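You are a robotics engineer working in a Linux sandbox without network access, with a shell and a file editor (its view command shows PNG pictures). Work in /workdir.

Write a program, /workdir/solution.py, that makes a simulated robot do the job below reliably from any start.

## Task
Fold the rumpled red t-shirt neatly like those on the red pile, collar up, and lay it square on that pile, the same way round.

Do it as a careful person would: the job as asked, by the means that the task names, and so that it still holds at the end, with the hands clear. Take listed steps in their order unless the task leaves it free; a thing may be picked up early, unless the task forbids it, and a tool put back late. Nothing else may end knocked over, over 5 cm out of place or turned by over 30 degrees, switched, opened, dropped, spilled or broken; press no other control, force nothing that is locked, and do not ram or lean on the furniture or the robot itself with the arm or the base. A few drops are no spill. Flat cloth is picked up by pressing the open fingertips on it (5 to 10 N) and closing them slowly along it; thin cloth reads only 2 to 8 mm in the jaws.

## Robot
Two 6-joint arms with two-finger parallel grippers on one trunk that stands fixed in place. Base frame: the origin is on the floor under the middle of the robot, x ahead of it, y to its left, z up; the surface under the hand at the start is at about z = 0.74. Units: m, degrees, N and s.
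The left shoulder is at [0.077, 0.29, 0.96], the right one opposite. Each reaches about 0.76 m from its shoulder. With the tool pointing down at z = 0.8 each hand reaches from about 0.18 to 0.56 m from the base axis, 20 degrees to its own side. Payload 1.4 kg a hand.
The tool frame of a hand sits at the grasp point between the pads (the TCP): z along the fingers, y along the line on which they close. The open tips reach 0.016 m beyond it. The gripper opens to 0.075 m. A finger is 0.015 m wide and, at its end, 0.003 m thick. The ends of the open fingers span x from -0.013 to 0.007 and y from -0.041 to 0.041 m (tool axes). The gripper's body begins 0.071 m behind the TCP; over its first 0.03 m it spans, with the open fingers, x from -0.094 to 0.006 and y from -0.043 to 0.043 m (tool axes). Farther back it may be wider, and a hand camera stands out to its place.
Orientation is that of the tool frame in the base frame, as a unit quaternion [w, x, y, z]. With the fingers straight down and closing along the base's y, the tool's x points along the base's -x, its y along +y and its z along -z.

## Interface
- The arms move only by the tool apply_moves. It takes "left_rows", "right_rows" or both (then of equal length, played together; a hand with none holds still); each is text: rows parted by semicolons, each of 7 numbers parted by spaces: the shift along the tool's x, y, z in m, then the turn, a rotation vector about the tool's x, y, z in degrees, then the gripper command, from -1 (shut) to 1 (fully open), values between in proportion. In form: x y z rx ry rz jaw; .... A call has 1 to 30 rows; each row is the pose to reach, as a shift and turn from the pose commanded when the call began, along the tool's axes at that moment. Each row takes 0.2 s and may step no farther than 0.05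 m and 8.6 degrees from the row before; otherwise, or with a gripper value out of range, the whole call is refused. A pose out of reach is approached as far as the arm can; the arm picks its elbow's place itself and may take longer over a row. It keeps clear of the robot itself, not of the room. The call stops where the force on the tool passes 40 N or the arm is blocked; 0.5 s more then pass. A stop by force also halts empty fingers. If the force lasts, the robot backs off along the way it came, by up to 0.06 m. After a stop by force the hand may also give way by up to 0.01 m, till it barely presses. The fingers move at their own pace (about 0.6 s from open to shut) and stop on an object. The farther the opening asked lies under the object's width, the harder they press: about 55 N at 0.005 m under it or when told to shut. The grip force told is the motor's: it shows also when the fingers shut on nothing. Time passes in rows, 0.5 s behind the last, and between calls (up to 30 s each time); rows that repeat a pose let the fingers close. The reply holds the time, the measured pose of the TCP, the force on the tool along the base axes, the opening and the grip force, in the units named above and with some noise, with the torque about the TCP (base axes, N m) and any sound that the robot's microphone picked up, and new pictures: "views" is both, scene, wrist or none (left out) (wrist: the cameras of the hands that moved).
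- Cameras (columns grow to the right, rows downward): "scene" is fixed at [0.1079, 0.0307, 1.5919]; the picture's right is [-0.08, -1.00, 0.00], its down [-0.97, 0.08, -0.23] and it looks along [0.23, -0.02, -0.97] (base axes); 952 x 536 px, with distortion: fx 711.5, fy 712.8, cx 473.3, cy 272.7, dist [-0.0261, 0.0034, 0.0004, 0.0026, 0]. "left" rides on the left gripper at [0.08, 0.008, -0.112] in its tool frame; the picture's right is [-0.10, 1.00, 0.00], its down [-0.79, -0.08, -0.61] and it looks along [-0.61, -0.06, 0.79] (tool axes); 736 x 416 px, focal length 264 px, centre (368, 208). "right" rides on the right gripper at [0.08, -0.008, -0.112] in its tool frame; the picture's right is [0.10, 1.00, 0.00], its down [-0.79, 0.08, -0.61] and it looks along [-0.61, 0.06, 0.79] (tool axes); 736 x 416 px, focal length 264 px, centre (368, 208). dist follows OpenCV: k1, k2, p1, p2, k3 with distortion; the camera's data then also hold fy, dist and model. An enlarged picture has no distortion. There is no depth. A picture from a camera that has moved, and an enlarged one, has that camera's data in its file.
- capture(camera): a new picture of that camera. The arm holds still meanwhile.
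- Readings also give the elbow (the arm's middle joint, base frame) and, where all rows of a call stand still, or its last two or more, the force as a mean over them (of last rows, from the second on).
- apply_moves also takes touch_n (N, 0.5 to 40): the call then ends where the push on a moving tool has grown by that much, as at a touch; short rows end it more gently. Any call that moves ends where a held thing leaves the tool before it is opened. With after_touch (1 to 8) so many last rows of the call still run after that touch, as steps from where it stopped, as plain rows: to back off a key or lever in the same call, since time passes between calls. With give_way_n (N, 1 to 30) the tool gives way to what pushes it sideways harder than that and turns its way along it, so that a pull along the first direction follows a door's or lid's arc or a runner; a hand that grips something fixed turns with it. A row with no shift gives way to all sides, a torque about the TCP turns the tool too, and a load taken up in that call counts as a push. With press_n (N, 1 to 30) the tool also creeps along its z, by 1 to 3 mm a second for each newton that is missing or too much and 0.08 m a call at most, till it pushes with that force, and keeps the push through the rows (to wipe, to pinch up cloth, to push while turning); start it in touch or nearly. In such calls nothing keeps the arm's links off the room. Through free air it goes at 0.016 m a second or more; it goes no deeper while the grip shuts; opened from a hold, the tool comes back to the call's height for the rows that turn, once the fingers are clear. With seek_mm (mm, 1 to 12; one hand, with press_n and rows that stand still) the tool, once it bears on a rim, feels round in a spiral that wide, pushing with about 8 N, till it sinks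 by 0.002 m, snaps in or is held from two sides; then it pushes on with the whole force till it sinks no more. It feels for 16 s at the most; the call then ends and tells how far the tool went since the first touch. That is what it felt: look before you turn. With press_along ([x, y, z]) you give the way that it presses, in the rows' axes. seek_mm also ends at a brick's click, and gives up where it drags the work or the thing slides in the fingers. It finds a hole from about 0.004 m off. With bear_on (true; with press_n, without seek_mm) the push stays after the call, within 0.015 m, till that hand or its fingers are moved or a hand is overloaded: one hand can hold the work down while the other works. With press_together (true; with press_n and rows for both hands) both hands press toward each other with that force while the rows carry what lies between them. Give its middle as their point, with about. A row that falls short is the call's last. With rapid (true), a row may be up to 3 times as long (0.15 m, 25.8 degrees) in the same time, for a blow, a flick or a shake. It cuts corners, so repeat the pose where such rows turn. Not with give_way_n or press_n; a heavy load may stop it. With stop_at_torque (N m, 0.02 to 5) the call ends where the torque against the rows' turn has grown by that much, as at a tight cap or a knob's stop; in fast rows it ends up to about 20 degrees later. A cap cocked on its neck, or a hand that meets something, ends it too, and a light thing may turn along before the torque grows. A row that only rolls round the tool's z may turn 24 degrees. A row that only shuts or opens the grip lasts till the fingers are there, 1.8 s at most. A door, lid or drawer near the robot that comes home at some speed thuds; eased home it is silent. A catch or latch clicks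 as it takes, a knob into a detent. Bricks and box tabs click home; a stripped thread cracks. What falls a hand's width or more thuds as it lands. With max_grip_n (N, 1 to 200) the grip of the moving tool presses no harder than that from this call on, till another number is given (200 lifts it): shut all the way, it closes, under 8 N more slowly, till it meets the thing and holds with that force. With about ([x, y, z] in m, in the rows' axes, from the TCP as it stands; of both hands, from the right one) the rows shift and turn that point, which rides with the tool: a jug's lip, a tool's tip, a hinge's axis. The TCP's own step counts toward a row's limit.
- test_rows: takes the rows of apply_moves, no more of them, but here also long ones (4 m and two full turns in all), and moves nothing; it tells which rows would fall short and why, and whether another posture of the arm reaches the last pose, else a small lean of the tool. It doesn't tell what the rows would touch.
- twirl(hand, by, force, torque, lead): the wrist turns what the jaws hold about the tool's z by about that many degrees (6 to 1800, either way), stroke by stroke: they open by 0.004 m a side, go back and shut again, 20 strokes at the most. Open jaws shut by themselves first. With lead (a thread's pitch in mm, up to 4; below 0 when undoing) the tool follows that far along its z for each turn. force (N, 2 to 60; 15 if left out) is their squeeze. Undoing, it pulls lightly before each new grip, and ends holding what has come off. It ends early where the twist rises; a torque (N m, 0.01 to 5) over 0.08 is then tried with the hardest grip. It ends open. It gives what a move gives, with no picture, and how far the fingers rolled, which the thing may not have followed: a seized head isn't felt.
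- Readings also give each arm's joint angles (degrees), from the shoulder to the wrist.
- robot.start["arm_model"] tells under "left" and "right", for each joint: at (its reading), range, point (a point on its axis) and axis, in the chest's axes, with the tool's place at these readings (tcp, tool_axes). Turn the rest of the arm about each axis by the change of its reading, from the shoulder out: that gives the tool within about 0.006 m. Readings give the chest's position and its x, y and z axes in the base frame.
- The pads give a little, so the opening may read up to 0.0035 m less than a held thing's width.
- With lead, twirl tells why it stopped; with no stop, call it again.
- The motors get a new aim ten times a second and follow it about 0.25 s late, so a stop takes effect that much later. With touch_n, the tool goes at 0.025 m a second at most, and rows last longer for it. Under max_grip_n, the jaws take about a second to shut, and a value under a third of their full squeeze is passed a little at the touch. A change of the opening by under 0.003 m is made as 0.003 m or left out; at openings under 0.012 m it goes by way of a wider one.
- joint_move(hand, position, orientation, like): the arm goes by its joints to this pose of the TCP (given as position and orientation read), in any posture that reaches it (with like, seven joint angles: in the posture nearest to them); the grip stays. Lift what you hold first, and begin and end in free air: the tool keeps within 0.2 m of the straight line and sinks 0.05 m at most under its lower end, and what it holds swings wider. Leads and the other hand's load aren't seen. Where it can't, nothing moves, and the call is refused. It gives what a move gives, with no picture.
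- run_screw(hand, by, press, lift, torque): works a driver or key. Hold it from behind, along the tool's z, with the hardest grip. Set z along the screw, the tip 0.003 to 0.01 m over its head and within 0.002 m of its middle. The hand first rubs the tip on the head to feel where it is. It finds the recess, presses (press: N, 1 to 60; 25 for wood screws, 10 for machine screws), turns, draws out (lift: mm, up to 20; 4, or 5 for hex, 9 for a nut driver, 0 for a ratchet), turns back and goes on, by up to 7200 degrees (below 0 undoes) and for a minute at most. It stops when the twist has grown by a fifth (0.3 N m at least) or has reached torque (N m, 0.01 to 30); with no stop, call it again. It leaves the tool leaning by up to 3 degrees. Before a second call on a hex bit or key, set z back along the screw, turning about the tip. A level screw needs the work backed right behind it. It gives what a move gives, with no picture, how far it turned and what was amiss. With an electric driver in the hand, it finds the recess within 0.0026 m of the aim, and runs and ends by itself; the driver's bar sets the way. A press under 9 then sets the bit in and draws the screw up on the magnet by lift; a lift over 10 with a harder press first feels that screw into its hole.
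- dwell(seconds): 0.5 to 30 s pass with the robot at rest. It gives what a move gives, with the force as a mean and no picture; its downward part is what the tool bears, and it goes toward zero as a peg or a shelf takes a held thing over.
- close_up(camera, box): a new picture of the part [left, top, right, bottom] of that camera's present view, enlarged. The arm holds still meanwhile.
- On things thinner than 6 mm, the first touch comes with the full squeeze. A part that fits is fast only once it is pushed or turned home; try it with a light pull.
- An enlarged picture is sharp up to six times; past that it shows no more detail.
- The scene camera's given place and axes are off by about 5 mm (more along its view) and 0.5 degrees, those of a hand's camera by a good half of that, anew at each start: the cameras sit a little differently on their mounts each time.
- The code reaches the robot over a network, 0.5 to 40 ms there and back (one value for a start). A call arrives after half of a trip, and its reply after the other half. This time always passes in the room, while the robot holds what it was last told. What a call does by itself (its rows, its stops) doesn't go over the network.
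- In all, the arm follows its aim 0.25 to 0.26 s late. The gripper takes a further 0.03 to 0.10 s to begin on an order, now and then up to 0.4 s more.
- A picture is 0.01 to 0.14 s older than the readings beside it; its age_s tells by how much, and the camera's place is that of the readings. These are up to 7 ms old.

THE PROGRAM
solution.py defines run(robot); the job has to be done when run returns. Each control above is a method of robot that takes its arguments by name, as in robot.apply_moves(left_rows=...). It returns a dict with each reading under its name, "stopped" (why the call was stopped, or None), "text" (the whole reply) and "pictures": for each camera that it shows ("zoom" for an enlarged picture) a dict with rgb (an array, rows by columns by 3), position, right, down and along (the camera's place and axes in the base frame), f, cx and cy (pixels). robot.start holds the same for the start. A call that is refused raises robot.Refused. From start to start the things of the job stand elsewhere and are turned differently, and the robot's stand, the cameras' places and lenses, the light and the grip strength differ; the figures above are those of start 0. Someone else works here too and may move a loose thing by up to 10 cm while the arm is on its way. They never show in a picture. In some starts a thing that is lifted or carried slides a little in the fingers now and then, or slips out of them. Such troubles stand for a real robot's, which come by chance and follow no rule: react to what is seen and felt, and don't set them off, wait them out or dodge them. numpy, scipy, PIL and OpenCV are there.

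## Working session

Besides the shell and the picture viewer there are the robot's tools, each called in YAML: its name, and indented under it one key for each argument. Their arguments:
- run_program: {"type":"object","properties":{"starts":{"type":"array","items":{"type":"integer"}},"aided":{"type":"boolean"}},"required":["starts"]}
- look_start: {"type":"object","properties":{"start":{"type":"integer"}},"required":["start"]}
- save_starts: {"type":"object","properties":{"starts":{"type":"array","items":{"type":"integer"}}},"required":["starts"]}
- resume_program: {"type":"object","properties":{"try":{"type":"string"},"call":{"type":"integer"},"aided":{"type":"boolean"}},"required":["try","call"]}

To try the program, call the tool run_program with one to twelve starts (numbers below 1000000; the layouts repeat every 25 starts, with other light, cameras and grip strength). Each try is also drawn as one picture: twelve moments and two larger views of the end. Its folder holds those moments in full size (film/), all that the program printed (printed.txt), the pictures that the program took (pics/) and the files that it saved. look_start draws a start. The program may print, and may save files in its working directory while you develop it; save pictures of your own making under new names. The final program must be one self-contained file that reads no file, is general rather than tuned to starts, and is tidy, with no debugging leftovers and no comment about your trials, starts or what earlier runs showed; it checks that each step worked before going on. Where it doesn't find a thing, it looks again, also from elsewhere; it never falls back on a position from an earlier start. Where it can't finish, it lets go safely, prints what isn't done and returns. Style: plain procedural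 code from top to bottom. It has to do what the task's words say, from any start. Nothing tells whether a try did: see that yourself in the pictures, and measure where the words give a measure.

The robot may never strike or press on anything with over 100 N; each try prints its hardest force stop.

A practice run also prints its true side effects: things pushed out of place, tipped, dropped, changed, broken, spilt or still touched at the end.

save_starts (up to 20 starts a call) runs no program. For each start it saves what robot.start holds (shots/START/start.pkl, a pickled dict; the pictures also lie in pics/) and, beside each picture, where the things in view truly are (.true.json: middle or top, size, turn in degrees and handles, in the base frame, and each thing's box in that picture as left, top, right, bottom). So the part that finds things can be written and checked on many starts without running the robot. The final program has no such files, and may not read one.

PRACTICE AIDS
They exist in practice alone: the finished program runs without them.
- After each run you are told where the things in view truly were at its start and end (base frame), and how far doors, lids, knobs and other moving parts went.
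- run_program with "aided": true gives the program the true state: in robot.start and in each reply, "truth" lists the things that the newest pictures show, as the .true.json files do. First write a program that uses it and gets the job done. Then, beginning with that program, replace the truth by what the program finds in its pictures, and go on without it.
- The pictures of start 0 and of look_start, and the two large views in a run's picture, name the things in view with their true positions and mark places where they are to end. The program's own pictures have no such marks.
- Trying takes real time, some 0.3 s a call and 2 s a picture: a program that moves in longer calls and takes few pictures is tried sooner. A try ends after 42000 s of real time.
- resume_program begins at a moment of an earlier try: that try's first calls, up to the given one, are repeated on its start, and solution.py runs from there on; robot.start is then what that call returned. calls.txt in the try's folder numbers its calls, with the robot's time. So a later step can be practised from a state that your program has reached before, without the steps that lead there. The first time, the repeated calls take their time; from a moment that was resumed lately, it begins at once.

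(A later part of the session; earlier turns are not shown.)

```bash
cd /workdir; cat src/d_see* src/e_find*
```

```text
# ---------------------------------------------------------------- pictures

def disc(radius):
    return cv2.getStructuringElement(cv2.MORPH_ELLIPSE, (2 * radius + 1, 2 * radius + 1))


def grown(mask, radius):
    return cv2.dilate(mask.astype(np.uint8), disc(radius)) > 0


def shrunk(mask, radius):
    return cv2.erode(mask.astype(np.uint8), disc(radius), borderValue=0) > 0


def patches(mask, least_area):
    """The connected parts of a chart's mask with their holes filled, the largest first."""
    borders = cv2.findContours(mask.astype(np.uint8), cv2.RETR_EXTERNAL, cv2.CHAIN_APPROX_SIMPLE)[0]
    borders = sorted((b for b in borders if cv2.contourArea(b) * CELL**2 > least_area), key=cv2.contourArea)
    return [cv2.fillPoly(np.zeros(mask.shape, np.uint8), [b], 1) > 0 for b in borders[::-1]]


def area(mask):
    return np.count_nonzero(mask) * CELL**2


def value_at(chart, points):
    cells = np.clip(np.rint((points - GRID[0, 0]) / CELL).astype(int), 0, np.array(chart.shape) - 1)
    return chart[cells[..., 0], cells[..., 1]]


def camera_axes(picture):
    return np.array([picture["right"], picture["down"], picture["along"]])


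def project(picture, points):
    """The column, row and depth at which points appear in a picture."""
    x, y, depth = np.moveaxis(((points - picture["position"]) @ camera_axes(picture).T).astype(np.float32), -1, 0)
    x, y = (np.clip(v / np.maximum(depth, 1e-4), -2, 2) for v in (x, y))
    k1, k2, p1, p2, k3 = picture.get("dist", np.zeros(5))
    r = x * x + y * y
    gain = 1 + r * (k1 + r * (k2 + r * k3))
    x, y = x * gain + 2 * p1 * x * y + p2 * (r + 2 * x * x), y * gain + p1 * (r + 2 * y * y) + 2 * p2 * x * y
    return picture["f"] * x + picture["cx"], picture.get("fy", picture["f"]) * y + picture["cy"], depth


def from_above(picture, image, height):
    """An image of the picture's size, charted as if all in it lay at that height over the table."""
    columns, rows, _ = project(picture, np.dstack([GRID, np.full(GRID.shape[:2], TABLE + height)]))
    return cv2.remap(image, columns.astype(np.float32), rows.astype(np.float32), cv2.INTER_NEAREST)


def behind_gripper(column, row, opening):
    """By how many pixels a place in a hand's picture lies within the outline of its own gripper."""
    halves = np.array([-150, 14, 52, 90, 160]) + opening * np.array([-900, 950, 1350, 1700, 700])
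    return np.minimum(np.interp(row, [0, 160, 225, 285, 310], halves) - np.abs(column - 368), row - 160)


def sort_colours(picture, camera):
    """What each pixel shows. The shirt's front is red; its back and its sleeves are pale. Deep shade has no colour."""
    red, green, blue = np.moveaxis(np.log(cv2.GaussianBlur(picture["rgb"].astype(np.float32), (0, 0), 1) + 4), -1, 0)
    redness = red - green - 0.55 * (green - blue)
    kinds = np.full(red.shape, OTHER, np.uint8)
    cloth = redness > 0.2 + np.maximum(green - blue - 0.4, 0) + 0.5 * np.maximum(3.4 - red, 0)
    if camera == "scene":
        cloth &= red > np.percentile(red, 95) - 1.75
    if cloth.any():
        kinds[cloth] = PALE
        level = np.percentile(redness[cloth], 70)
        level = max(level, 0.85 * state["first red"].setdefault(camera, level))
        kinds[cloth & (cv2.blur(redness, (3, 3)) > 0.72 * level)] = RED
    kinds[blue - green > 0.03] = BLUE
    for hand in HANDS:
        if hand == camera:
            kinds[behind_gripper(*np.indices(kinds.shape)[::-1], state["reply"][hand + "_width"]) > 0] = UNSEEN
            continue
        for column, row, depth, radius in zip(*project(picture, arm_shape(hand, measured(hand))[1][0]), RADII):
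            if depth > 0.08:
                cv2.circle(kinds, (int(column), int(row)), int(picture["f"] * (radius + 0.012) / depth), UNSEEN, -1)
    return kinds


def take_picture(camera):
    reply = state["robot"].capture(camera=camera)
    picture = dict(reply["pictures"][camera])
    state["truth"] = reply.get("truth") or state.get("truth")  # dbg
    picture["kinds"] = sort_colours(picture, camera)
    if camera == "scene": state["scene"] = {k: v for k, v in picture.items() if k not in ("rgb", "kinds")}  # dbg
    state["last"] = picture  # dbg
    return picture


def chart_of(picture, height=0.006):
    return from_above(picture, picture["kinds"], height)


def overlook(hand, frame, size):
    """A pose from which the hand's camera sees a rectangle on the table, from as nearly above it as it can."""
    place, view, focal = state["mounts"][hand]
    leans = LEANS[length(LEANS) < 65]
    yaws = bearing(hand, frame) + np.arange(-105, 106, 15)
    poses = np.array([(0, 0, 0, yaw, *lean, 0) for yaw in yaws for lean in leans])
    axes = tool_axes(poses)
    marks = out_of(frame, [size * (i, j) for i in np.linspace(-0.5, 0.5, 5) for j in np.linspace(-0.5, 0.5, 5)])
    found = []
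    for back, height in ((0, 0.42), (0.07, 0.42), (0.14, 0.4), (0.21, 0.38)):
        eye = np.r_[out_of(frame, [-back, 0]), TABLE + height]
        x, y, depth = np.moveaxis((np.c_[marks, np.full(len(marks), TABLE + 0.04)] - eye) @ axes @ view.T, -1, 0)
        column, row = 368 + focal * x / np.maximum(depth, 0.01), 208 + focal * y / np.maximum(depth, 0.01)
        free = np.min([-behind_gripper(column, row, 0), row, 416 - row, 350 - np.abs(column - 368)], (0, 2))
        poses[:, :3] = eye - axes @ place
        cost = np.maximum(22 - free, 0) / 5 + np.maximum(0.015 - clearance(hand, poses), 0) * 2000 + back * 15
        cost += length(poses[:, 4:6]) / 60 + np.abs(poses[:, 3] - state[hand][3]) / 200
        found.append((cost.min(), poses[cost.argmin()].copy()))
    return min(found, key=lambda f: f[0])[1]


def edges(mask, seen):
    """The (row, column) places along a mask's edge where both sides are seen, and the way outward at each."""
    soft = cv2.GaussianBlur(mask.astype(np.float32), (0, 0), 1.2)
    at = np.nonzero((soft > 0.5) & ~shrunk(soft > 0.5, 1) & shrunk(seen, 5))
    outward = -unit(np.stack([slope[at] for slope in np.gradient(soft)], -1))
    return np.stack(at, -1) + outward / 2, outward


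def corrected(picture, tip, error):
    """A hand's picture with its camera turned about the fingertips and shifted."""
    turn = Rotation.from_rotvec(error[3:]).as_matrix()
    axes = {name: turn @ picture[name] for name in ("right", "down", "along")}
    return dict(picture, position=tip + turn @ (picture["position"] - tip) + error[:3], **axes)


def landing(picture, pixels):
    """Where the rays through (row, column) places meet cloth that lies on the table."""
    slopes = (pixels[:, ::-1] - [picture["cx"], picture["cy"]]) / picture["f"]
    rays = np.c_[slopes, np.ones(len(slopes))] @ camera_axes(picture)
    return picture["position"][:2] + rays[:, :2] * (picture["position"][2] - TABLE - 0.006) / np.maximum(-rays[:, 2:], 0.01)


def by_pile(picture, points, margin):
    """Whether places on the table lie at the pile, or behind it as the picture sees them."""
    eye = picture["position"]
    on_sight_line = points + (eye[:2] - points) * PILE_HEIGHT / (eye[2] - TABLE)
    return inside(state["pile"], FOLDED_SIZE, np.array([points, on_sight_line])).max(0) > -margin


def register(hand, picture, chart):
    """Fits the cloth's edges in a hand's picture to the chart: the hand's error, and the share of edges that fit."""
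    cells, normals = edges(chart >= PALE, chart != UNSEEN)
    marks = GRID[0, 0] + cells * CELL
    cloth, light = picture["kinds"] >= PALE, cv2.blur(picture["rgb"][..., 0], (5, 5))
    dark = shrunk(~cloth & (light < 0.33 * np.percentile(light, 95)), 6)
    pixels, outward = edges(cloth & grown(shrunk(cloth, 6), 12), (picture["kinds"] != UNSEEN) & ~grown(dark, 6))
    tip, eye = measured(hand)[:3], picture["position"]
    spots = landing(picture, pixels)
    steep = length(spots - eye[:2]) < 2.5 * (eye[2] - TABLE)
    free = ~by_pile(picture, spots - state["offset"], 0.03) & (inside(state["table"], TABLE_SIZE, spots) > 0)
    chosen = np.flatnonzero(steep & free)[::2]
    expected, spread = np.r_[-state["offset"], 0, 0, 0, 0], np.array([state["doubt"]] * 2 + [0.004] + [0.05] * 3)
    if len(chosen) < 30 or len(marks) < 30:
        return expected, 0
    pixels, outward, error = pixels[chosen], outward[chosen], expected
    tree = cKDTree(np.c_[marks, 0.02 * normals])
    for gate in np.geomspace(0.03, 0.004, 14):
        spots = landing(corrected(picture, tip, error), pixels)
        steps = landing(corrected(picture, tip, error), pixels + outward) - spots
        nearest = tree.query(np.c_[spots, 0.02 * unit(steps)])[1]
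        normal, miss = normals[nearest], spots - marks[nearest]
        charted = value_at(chart, spots) != UNSEEN
        slant = np.abs((normal * (spots - eye[:2])).sum(1)) / (eye[2] - TABLE)
        weight = charted * np.sqrt(np.minimum(length(steps), 0.002) / 0.01) / (0.0015 + 0.004 * slant + 0.01 * length(spots - tip[:2]))
        weight /= 1 + (length(miss) / gate) ** 2
        moved = [landing(corrected(picture, tip, error + 1e-4 * e), pixels) - spots for e in np.eye(6)]
        slopes = (np.array(moved) * normal).sum(-1).T / 1e-4
        system = np.vstack([slopes * weight[:, None], np.diag(1 / spread)])
        wanted = np.r_[-(miss * normal).sum(1) * weight, (expected - error) / spread]
        error = error + np.linalg.lstsq(system, wanted, rcond=None)[0]
    return error, np.count_nonzero(charted & (length(miss) < 0.005 + 0.006 * slant)) / max(np.count_nonzero(charted), 30)


# ---------------------------------------------------------------- the pile and the table

def find_print(chart, garment):
    """The frame of the boat on a garment, at its hull and headed for the collar, and how much of it shows."""
    hulls = patches(garment & (chart == BLUE), 0.0003)
    if not hulls:
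        return None, 0
    hull = GRID[hulls[0]]
    white = GRID[garment & (chart == OTHER)] - hull.mean(0)
    white = white[length(white) < 0.09]
    if len(white) < 150:
        return None, 0
    up = np.linalg.eigh(np.cov(hull.T))[1][:, 0]
    up *= np.sign(up @ white.mean(0))
    return np.r_[hull.mean(0), heading(up)], (len(hull) + len(white)) * CELL**2 / PRINT_AREA


def find_pile(picture):
    """The frame of the pile's top shirt as a picture shows it, or None."""
    chart = chart_of(picture, PILE_HEIGHT)
    near = length(GRID - state["pile"][:2]) < 0.22 if "pile" in state else True
    for patch in patches((chart >= PALE) & near, 0.012):
        boat, shown = find_print(chart, patch)
        if shown > 0.75 and area(patch) < 0.055:
            return ahead_of(boat, HULL_TO_MIDDLE)
    return None


def follow_pile(scene):
    """Notes where the pile is now, if the scene picture shows it."""
    pile = find_pile(scene)
    if pile is not None and length((pile - state["pile"]) / [1, 1, 200]) < 0.14:
        state["pile"] = pile


def feel_for_pile():
    """Looks at the pile's print from just above it, and gives its middle as the hands reckon places."""
    pile = state["pile"]
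    middle = pile[:2] + state["offset"]
    for _ in range(3):
        wish = np.r_[middle - 0.035 * way(pile[2]), TABLE + PILE_HEIGHT + 0.045, pile[2], 0, 0, 0]
        travel(stance({"right": wish})[0])
        chart = chart_of(take_picture("right"), PILE_HEIGHT)
        hulls = patches((chart == BLUE) & (length(GRID - middle + HULL_TO_MIDDLE * way(pile[2])) < 0.1), 0.0002)
        if not hulls:
            break
        guess, middle = middle, GRID[hulls[0]].mean(0) + HULL_TO_MIDDLE * way(pile[2])
        dbg("pile felt", guess, middle, area(hulls[0]), (chart[grown(hulls[0], 2)] == UNSEEN).any())  # dbg
        if not (chart[grown(hulls[0], 2)] == UNSEEN).any():
            break
    return middle


def search_pile(scene):
    """Looks with the hands' cameras at places beside the shirt that the scene camera misses."""
    chart = chart_of(scene)
    cloth = patches(chart >= PALE, 0.012)
    centre = GRID[cloth[0] if cloth else chart != UNSEEN].mean(0)
    places = [centre + reach * way(angle) for angle, reach in ((-90, 0.3), (0, 0), (-45, 0.3), (90, 0.3), (45, 0.3))]
    for place in sorted(places, key=lambda p: (chart[length(GRID - p) < 0.16] != UNSEEN).all()):
        hand = "left" if place[1] > 0.1 else "right"
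        travel({hand: overlook(hand, np.r_[place, bearing(hand, place)], np.array([0.26, 0.3]))})
        pile = find_pile(take_picture(hand))
        dbg("search", place, pile)  # dbg
        if pile is not None:
            return pile
        park()
    return None


def find_table(scene, guess):
    """Fits the table's outline, which is brighter than what surrounds it, near a guess."""
    bright = np.log(cv2.GaussianBlur(scene["rgb"].astype(np.float32), (0, 0), 1.5)[..., :2].mean(-1) + 20)
    chart = chart_of(scene, 0)
    usable = shrunk((chart != UNSEEN) & (chart != RED), 6) & ((GRID[..., 0] > 0.235) | (np.abs(GRID[..., 1]) > 0.52))
    slopes = np.stack(np.gradient(from_above(scene, bright, 0)), -1)
    usable &= length(slopes) > 0.008
    places, slopes = GRID[usable], slopes[usable] / np.maximum(length(slopes[usable]), 0.03)[:, None]
    shifts = np.arange(-0.14, 0.14, 0.004)
    found = []
    for angle in guess[2] + np.arange(-9, 9.1, 0.5):
        frame = np.r_[guess[:2], angle]
        at, rise = into(frame, places), slopes @ way([angle, angle + 90]).T
        score, shift = 0, np.zeros(2)
        for axis in (0, 1):
            votes = -60 * np.abs(shifts[1:] - 0.002)
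            for side in (1, -1):
                weights = np.maximum(-side * rise[:, axis] - np.abs(rise[:, 1 - axis]), 0)
                weights *= np.abs(at[:, 1 - axis]) < TABLE_SIZE[1 - axis] / 2
                counts = np.histogram(at[:, axis] - side * TABLE_SIZE[axis] / 2, shifts, weights=weights)[0]
                votes = votes + np.convolve(counts, [0.25, 0.5, 0.25], "same")
            score, shift[axis] = score + votes.max(), shifts[votes.argmax()] + 0.002
        found.append((score, np.r_[out_of(frame, shift), angle]))
    return max(found, key=lambda f: f[0])[1]


def survey():
    """Finds the pile and the table that it lies on."""
    park()
    scene = take_picture("scene")
    pile = seen_from_above = find_pile(scene)
    if pile is None:
        pile = search_pile(scene)
    if pile is None:
        return False
    state["pile"] = pile
    state["table"] = find_table(scene, np.r_[out_of(pile, PILE_TO_TABLE_MIDDLE), pile[2]])
    if seen_from_above is None:
        pile[2] = state["table"][2]
        pile[:2] = feel_for_pile()
        state["table"] = find_table(scene, np.r_[out_of(pile, PILE_TO_TABLE_MIDDLE), pile[2]])
    in_view = from_above(scene, np.ones(scene["kinds"].shape, np.uint8), 0)
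    state["in view"] = CELL * (cv2.distanceTransform(in_view, cv2.DIST_L2, 3) - cv2.distanceTransform(1 - in_view, cv2.DIST_L2, 3))
    dbg("pile", pile, "table", state["table"], into(state["table"], pile[:2]))  # dbg
    return True


# ---------------------------------------------------------------- the shirt

def chart_beside_pile(picture):
    """A chart of the table in which the pile, and what it hides, counts as unseen."""
    return np.where(by_pile(picture, GRID, 0.012), UNSEEN, chart_of(picture))


def look():
    """Charts the shirt with the arms out of the way. A hand's camera adds what the scene camera misses."""
    park()
    scene = take_picture("scene")
    if not state["covered"]:
        follow_pile(scene)
    chart = chart_beside_pile(scene)
    on_table = inside(state["table"], TABLE_SIZE, GRID)
    for looks in range(3):
        found = patches(grown(shrunk((chart >= BLUE) & (on_table > -0.02), 1), 1) & grown(chart >= PALE, 8), 0.012)
        hidden = (chart == UNSEEN) & (on_table > 0.01) & (inside(state["pile"], FOLDED_SIZE, GRID) < -0.05)
        missing = GRID[hidden & grown(found[0], 2)] if found else GRID[shrunk(hidden, 25) & (GRID[..., 0] > 0.2)]
        if len(missing) < 50 or looks == 2:
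            break
        place = missing[length(missing - missing[0]) < 0.35].mean(0)
        hand = "left" if place[1] > 0 else "right"
        travel({hand: overlook(hand, np.r_[place, bearing(hand, place)], np.array([0.22, 0.22]))})
        picture = take_picture(hand)
        error, fit = register(hand, picture, chart)
        dbg("filled in", hand, place, error[:3], np.degrees(error[3:]).round(1), round(fit, 2))  # dbg
        chart = np.where(chart == UNSEEN, chart_beside_pile(corrected(picture, measured(hand)[:3], error)), chart)
    keep("look", chart=chart, mask=found[0] if found else None)  # dbg
    return describe(chart, found[0]) if found else None


def section(places, axis, at):
    """Where places begin and end along the line on which the coordinate of that axis has this value."""
    on_line = places[np.abs(places[:, axis] - at) < 0.003, 1 - axis]
    return np.array([on_line.min() - 0.001, on_line.max() + 0.001]) if len(on_line) else np.zeros(2)


def describe(chart, mask):
    """The shirt's outline and pale parts. Where its front shows, also its frame: the hull, the way to the neck."""
    pale = [GRID[patch] for patch in patches(grown(shrunk(mask & (chart == PALE), 2), 2), 0.0002)]
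    shirt = {"chart": chart, "mask": mask, "points": GRID[mask], "pale": pale, "frame": None, "neck": None}
    boat, shown = find_print(chart, mask)
    if shown < 0.45:
        boat, shown = find_print(chart, patches(shrunk(grown(mask, 16), 16) | mask, 0)[0])
    if shown < 0.45:
        return shirt
    necks = [part for part in pale if length(into(boat, part.mean(0)) - [0.16, 0]) < 0.05 and len(part) < 1000]
    if necks:
        shirt["neck"] = necks[0].mean(0)
        shirt["pale"] = [part for part in pale if part is not necks[0]]
    return dict(shirt, frame=boat)


def sections_in_view(shirt, frame, stations):
    """Those of the distances ahead at which both rims of the shirt are seen, and where the rims lie there."""
    places = into(frame, shirt["points"])
    rims = np.array([section(places, 0, at) for at in stations])
    outside = out_of(frame, np.dstack([np.c_[stations, stations], rims + [-0.005, 0.005]]))
    seen = (value_at(shirt["chart"], outside) != UNSEEN).all(1)
    return (stations[seen], rims[seen]) if seen.sum() > 2 else (stations, rims)


def straightened(shirt, stations):
    """A frame along the middle of the shirt's outline at these distances ahead of the hull, and the shirt in it."""
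    frame = shirt["frame"]
    for _ in range(2):
        seen, rims = sections_in_view(shirt, frame, stations)
        slope, aside = np.polyfit(seen, rims.mean(1), 1)
        frame = np.r_[out_of(frame, [0, aside]), frame[2] + np.degrees(np.arctan(slope))]
    return frame, into(frame, shirt["points"])
```

```bash
cd /workdir; cat src/f_plan*
```

```text
# ---------------------------------------------------------------- where to lay the shirt

def lack(room, scale=0.012):
    """A cost that is small where there is room to spare and grows fast where it is lacking."""
    return (1.5 * np.logaddexp(0, -room / scale)) ** 2


def reach_cost(hand, points, height=0.0, yaw=None):
    """How hard it is to get the fingertips to places. With a yaw, they are to pinch there."""
    radius = length(points - BASE[hand][:2])
    cost = lack(radius - 0.14 - 0.15 * height) + lack(points[..., 0] - 0.205)
    if yaw is None:
        return cost + lack(0.755 - np.hypot(radius, TABLE + height - BASE[hand][2])) + lack(from_wall(points) - 0.005)
    askew = np.abs(wrap(yaw - bearing(hand, points), 180))
    cost += np.min([(turn / 15) ** 2 + lack(0.535 + 0.125 * np.cos(np.radians(askew - turn)) - radius) for turn in (0, 15, 30, 45)], 0)
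    cost += lack(-inside(state["pile"], FOLDED_SIZE, points) - 0.035) + lack(inside(state["table"], TABLE_SIZE, points) - 0.015)
    return cost + lack(from_wall(points) - 0.07 - 0.05 * np.abs(np.sin(np.radians(yaw - state["table"][2]))))


def pair_cost(left, right, height=0.0, yaw=None):
    """The same for both hands. Each has to stay on its own side of the other's arm, or low under its elbow."""
    cost, crossed = 0, True
    for hand, own, other in (("left", left, right), ("right", right, left)):
        along, between = unit(own - BASE[hand][:2]), other - own
        aside = SIDE[hand] * (along[..., 1] * between[..., 0] - along[..., 0] * between[..., 1])
        beyond = (along * between).sum(-1)
        beside = lack(np.hypot(aside, np.maximum(beyond, 0)) - np.minimum(0.15, 0.7 * length(between)))
        under = np.where((beyond < -0.3) & (height < 0.17), 3 + lack(aside + 0.06), np.inf)
        cost = cost + reach_cost(hand, own, height, yaw) + np.minimum(beside, under)
        crossed = crossed & (aside < 0) & (beside < under)
    return cost + 100 * crossed


def frame_between(points):
    """The frame midway between the hands' places that has the left one to its left."""
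    return np.r_[(points["left"][:2] + points["right"][:2]) / 2, wrap(heading(points["left"] - points["right"]) - 90)]


def berth():
    """Where the pile has to lie for the left hand to reach its far edge: where it is, or farther to the left."""
    pile, shifts = state["pile"], np.arange(0, 0.26, 0.01)
    corners = out_of(pile, np.c_[np.full(len(shifts), ONTO_PILE[0][0]), shifts + 0.05])
    radii = length(corners - BASE["left"][:2])
    return np.r_[out_of(pile, [0, shifts[np.argmin(np.abs(radii - 0.74))] * (radii[0] > 0.783)]), pile[2]]


def plan(points, lay, side, next_grips, upper="left"):
    """Where to end a lay begun at the places, so that the shirt lies free, in view and in reach for a next grip, and the cost."""
    start, held = frame_between(points), length((points["left"] - points["right"])[:2])
    frames = np.mgrid[0.21:0.74:0.015, -0.36:0.5:0.02, -97.5:98:7.5].reshape(3, -1).T
    frames = frames[inside(state["table"], TABLE_SIZE, frames[:, :2]) > 0]
    ahead, aside = side * way(frames[:, 2]), way(frames[:, 2] + 90)
    turn = np.abs(wrap(frames[:, 2] - start[2]))
    cost = (turn / 90) ** 2 + lack(100 - turn, 8)
    for toward, height, _ in (lay["path"][0], max(lay["path"][1:]), lay["path"][-1]):
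        middle = frames[:, :2] + toward * ahead
        spans = (held, min(held + 0.1, lay["span"])) if lay is BY_RIM else [lay["span"]]
        cost += np.max([pair_cost(middle + span / 2 * aside, middle - span / 2 * aside, height) for span in spans], 0)
    frames, ahead, aside, cost = (values[cost < cost.min() + 25] for values in (frames, ahead, aside, cost))
    places = [frames[:, :2] + toward * ahead + left * aside for toward, left in lay["covers"]]
    middle = np.mean(places, 0)
    cost += (length(middle - state["table"][:2]) / 0.25) ** 2
    pile = state["pile"]
    if lay is TO_AND_FRO:
        pile = berth()
        collar = frames[:, 2] + 90 * SIDE[upper]
        askew, roll = np.abs(wrap(collar - pile[2])), np.abs(wrap(collar - 90 - bearing("right", middle)))
        cost += (askew / 40) ** 2 + lack(80 - askew, 8) + np.minimum(((roll - 108) / 12) ** 2, 3)
        cost += lack(0.56 - length(middle + 0.12 * way(collar - 90) - BASE["right"][:2]))
    for place in places:
        on_pile = np.maximum(*inside(pile, FOLDED_SIZE, np.array([place, (place + middle) / 2])))
        cost += np.minimum(lack(-on_pile - 0.015), 5 + 250 * np.maximum(on_pile, 0) if lay in (BY_CORNERS, BY_CUFFS, BY_RIM) else 60)
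        cost += lack(from_wall(place) - 0.01)
        cost += 0.3 * lack(inside(state["table"], TABLE_SIZE, place)) + 0.03 * lack(value_at(state["in view"], place), 0.03)
    choices = []
    for grips in next_grips:
        left, right = (frames[:, :2] + toward * ahead + left * aside for toward, left in grips[:2])
        choices.append(1.5 * pair_cost(left, right, 0, frames[:, 2] + side * grips[2]))
    cost += np.min(choices, 0) if choices else 0
    dbg("plan", start, "->", frames[cost.argmin()], "side", side, "cost", cost.min().round(1))  # dbg
    return frames[cost.argmin()], cost.min()


def assign(pairs, yaw=None):
    """Of pairs of places, the easiest to pinch, shared out among the hands, and its cost."""
    choices = [dict(zip(HANDS, pair[::order])) for pair in pairs for order in (1, -1)]
    costs = [pair_cost(c["left"], c["right"], 0, frame_between(c)[2] if yaw is None else yaw) for c in choices]
    return choices[int(np.argmin(costs))], min(costs)


# ---------------------------------------------------------------- taking the shirt up and laying it down

def grip_stance(points, yaw, opening, later, give=20, inward=(0, 0), floor=0):
    """Pinching poses at the places, each hand that way round which also suits the later (frame, height, span)s, and their cost."""
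    middle = np.mean(list(points.values()), 0)
    leans = {hand: lean * unit(middle - points[hand]) for hand, lean in zip(points, inward)}
    found = []
    for flips in np.ndindex(*[2] * len(points)):
        yaws = {hand: yaw + 180 * flip for hand, flip in zip(points, flips)}
        goals, strain = stance({h: pose_at(points[h], floor, yaws[h], opening, leans[h]) for h in points}, level=True, give=give)
        cost = strain
        for frame, height, span in later if strain < 80 else ():
            tilts = {hand: (yaws[hand] - frame_between(points)[2], 0, 0) for hand in HANDS}
            cost += 0.5 * min(stance(side_by_side(frame, height, span, tilts), give=give)[1], 60)
        found.append((cost + 100 * (strain >= 80), strain, goals))
    cost, strain, goals = min(found, key=lambda f: f[0])
    dbg("stance", {h: g[3:6].round() for h, g in goals.items()}, [(round(float(f[0])), round(float(f[1]))) for f in found])  # dbg
    return goals if strain < 55 else None, cost


def aim(chart, points, goals):
    """Hovers over the goals and corrects their places and tilts by the hands' own pictures. Fails if the shirt has been moved."""
    hovers = {hand: pose_at(points[hand], 0.06, goal[3], goal[6]) for hand, goal in goals.items()}
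    if len(hovers) == 2:
        across = points["left"] - points["right"]
        for hand in HANDS:
            hovers[hand][:2] += SIDE[hand] * max(0.11 - length(across) / 2, 0) * unit(across)
    hovers = stance(hovers)[0]
    if not (travel(hovers) or travel(hovers)):
        return False
    offsets = {}
    for hand in goals:
        picture = take_picture(hand)
        error, fit = register(hand, picture, chart)
        keep("aim", hand=hand, picture=picture, chart=chart, point=points[hand])  # dbg
        dbg("register", hand, "offset", -error[:3], np.degrees(error[3:]).round(1), "fit", round(fit, 2))  # dbg
        if fit > 0.55 and length(error[:2] + state["offset"]) < 0.05:
            offsets[hand] = -error[:2]
            yaw = goals[hand][3]
            goals[hand][4:6] -= np.clip(0.8 * np.degrees(error[3:5]) @ way(yaw), -4, 4) * way(yaw + 90)
    state["misfits"] = 0 if offsets else state["misfits"] + 1
    if offsets:
        state["offset"] = state["offset"] + np.clip(np.mean(list(offsets.values()), 0) - state["offset"], -state["doubt"], state["doubt"])
        state["doubt"] = max(0.7 * state["doubt"], 0.006)
    for hand, goal in goals.items():
        state["bias"][hand][:2] = np.clip(offsets.get(hand, state["offset"]) - state["offset"], -0.015, 0.015)
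        goal[:2] = points[hand] + state["offset"] + state["bias"][hand][:2] - 0.00015 * goal[4:6]
    return state["misfits"] != 1


def gather(goals, middle, needs):
    """Pinches till each hand holds the thickness of cloth that it needs.

    After a miss, a hand tries nearer to the cloth's middle. Hands that are in each other's way try farther apart.
    """
    hands = list(goals)
    move(raised(goals, 0.05))
    for tries_left in (2, 1, 0):
        heights = pinch(goals, 16 if max(needs.values()) > TWO_LAYERS else 10)
        if not heights:
            for hand, goal in goals.items():
                goal[:2] += 0.007 * SIDE[hand] * unit((state["left"] - state["right"])[:2])
            continue
        for hand, height in heights.items():
            state["bias"][hand][2] = np.clip(1.4 * (height - 0.004), -0.01, 0.014) if height < 0.025 else 0
        move(raised(goals, 0.025, 0))
        goals = {h: goals[h] for h in goals if not holds(h) or state["reply"][h + "_width"] < needs[h]}
        if not goals or not tries_left:
            break
        for hand, goal in goals.items():
            goal[:2] += 0.007 * (not holds(hand)) * unit(middle - goal[:2])
            goal[6] = min(goal[6] + 0.01, 0.06)
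        move(raised(goals, 0.012, 0), raised(goals, 0.018, 0.03), raised(goals, 0.026))
    return all(map(holds, hands))


def grasp(shirt, points, goals, **needs):
    """Takes the shirt at the places, and tells whether the hands hold it."""
    if goals is None or not (aim(shirt["chart"], points, goals) or any(map(holds, HANDS))):
        return False
    return gather(goals, shirt["points"].mean(0), {hand: needs.get(hand, EMPTY_JAWS) for hand in goals})


def side_by_side(frame, height, span, tilts, rise=0.0):
    """Wished poses for hands that hold cloth on either side of a frame, the left one higher by the rise.

    A hand's tilt is its yaw and leans in the frame. Each makes up for its own bias, as seen and felt at its last pinch.
    """
    wishes = {}
    for hand, side in SIDE.items():
        yaw, lean = frame[2] + tilts[hand][0], out_of(frame * [0, 0, 1], tilts[hand][1:])
        wishes[hand] = pose_at(out_of(frame, [0, side * span / 2]), height + side * rise / 2, yaw, 0, lean)
        wishes[hand][:3] += state["bias"][hand]
    return wishes


def hold():
    """The frame between the hands, their distance and their tilts in that frame."""
    points = {hand: state[hand][:2] - state["offset"] - state["bias"][hand][:2] for hand in HANDS}
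    frame = frame_between(points)
    tilts = {hand: np.r_[state[hand][3] - frame[2], into(frame * [0, 0, 1], state[hand][4:6])] for hand in HANDS}
    return frame, length(points["left"] - points["right"]), tilts


def hang_and_lay(lay, end, side):
    """Lifts the shirt till it hangs taut between the hands, and draws it onto the table along the lay's path.

    The hands come down upright. If they hold a fold line, they turn their jaws square to it, so that its ends are not bent.
    """
    start, span, pinched = hold()
    tilts = {hand: (tilt[0] - wrap(tilt[0] - 90, 180) * (lay is TO_AND_FRO), 0, 0) for hand, tilt in pinched.items()}
    toward, height, rise = lay["path"][0]
    top = ahead_of(end, side * toward)
    span = max(span, 0.335) if lay is BY_CORNERS else span + 0.01 * (lay is TO_AND_FRO)
    halfway = start + np.r_[(top - start)[:2], wrap(top[2] - start[2])] / 2
    wishes = [side_by_side(halfway, 0.58 * height, span, tilts), side_by_side(top, height, span, tilts, rise)]
    if (move(*stances(wishes)) or move(*stances(wishes[1:]))) and all(map(holds, HANDS)):
        span = tauten(min(lay["span"], span + 0.1) if lay is BY_RIM else lay["span"] + 0.01 * (lay is not BY_CORNERS))
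    legs = stances(side_by_side(ahead_of(end, side * toward), height, span, tilts, rise) for toward, height, rise in lay["path"])
    for hand in HANDS:
        # A leaning finger has felt the table with its edge, and so too high.
        excess = FINGER_EDGE * max(length(pinched[hand][1:]) - length(legs[-1][hand][4:6]), 0)
        for leg in legs:
            leg[hand][2] -= min(excess, max(state["bias"][hand][2], 0) + 0.004)
    legs[:0] = legs[:1] * 3
    for skipped in (0, 4, -2, -1):
        if not any(map(holds, HANDS)) or move(*legs[skipped:]) or state["left"][2] < TABLE + 0.06:
            break


def relay(shirt, points, yaw, opening, lay, side, end, **needs):
    """Takes the shirt up at two places and lays it down anew. Tells whether the hands could get to them."""
    later = [(ahead_of(end, side * toward), height, lay["span"]) for toward, height, _ in (lay["path"][0], lay["path"][-1])]
    goals = grip_stance(points, yaw, opening, later)[0]
    if goals is None:
        return False
    if lay is TO_AND_FRO:
        # Fingers that lean across the fold line clamp the cloth behind their tips.
        points = {hand: points[hand] + 0.0005 * (goals[hand][4:6] @ way(yaw + 90)) * way(yaw + 90) for hand in HANDS}
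    if grasp(shirt, points, goals, **needs):
        hang_and_lay(lay, end, side)
    let_go()
    return True


def trailing_side(points, shirt):
    """On which side of the line between the hands most of the shirt lies: 1 beyond it, -1 before it."""
    return 1 if into(frame_between(points), shirt["points"].mean(0))[0] > 0 else -1
```

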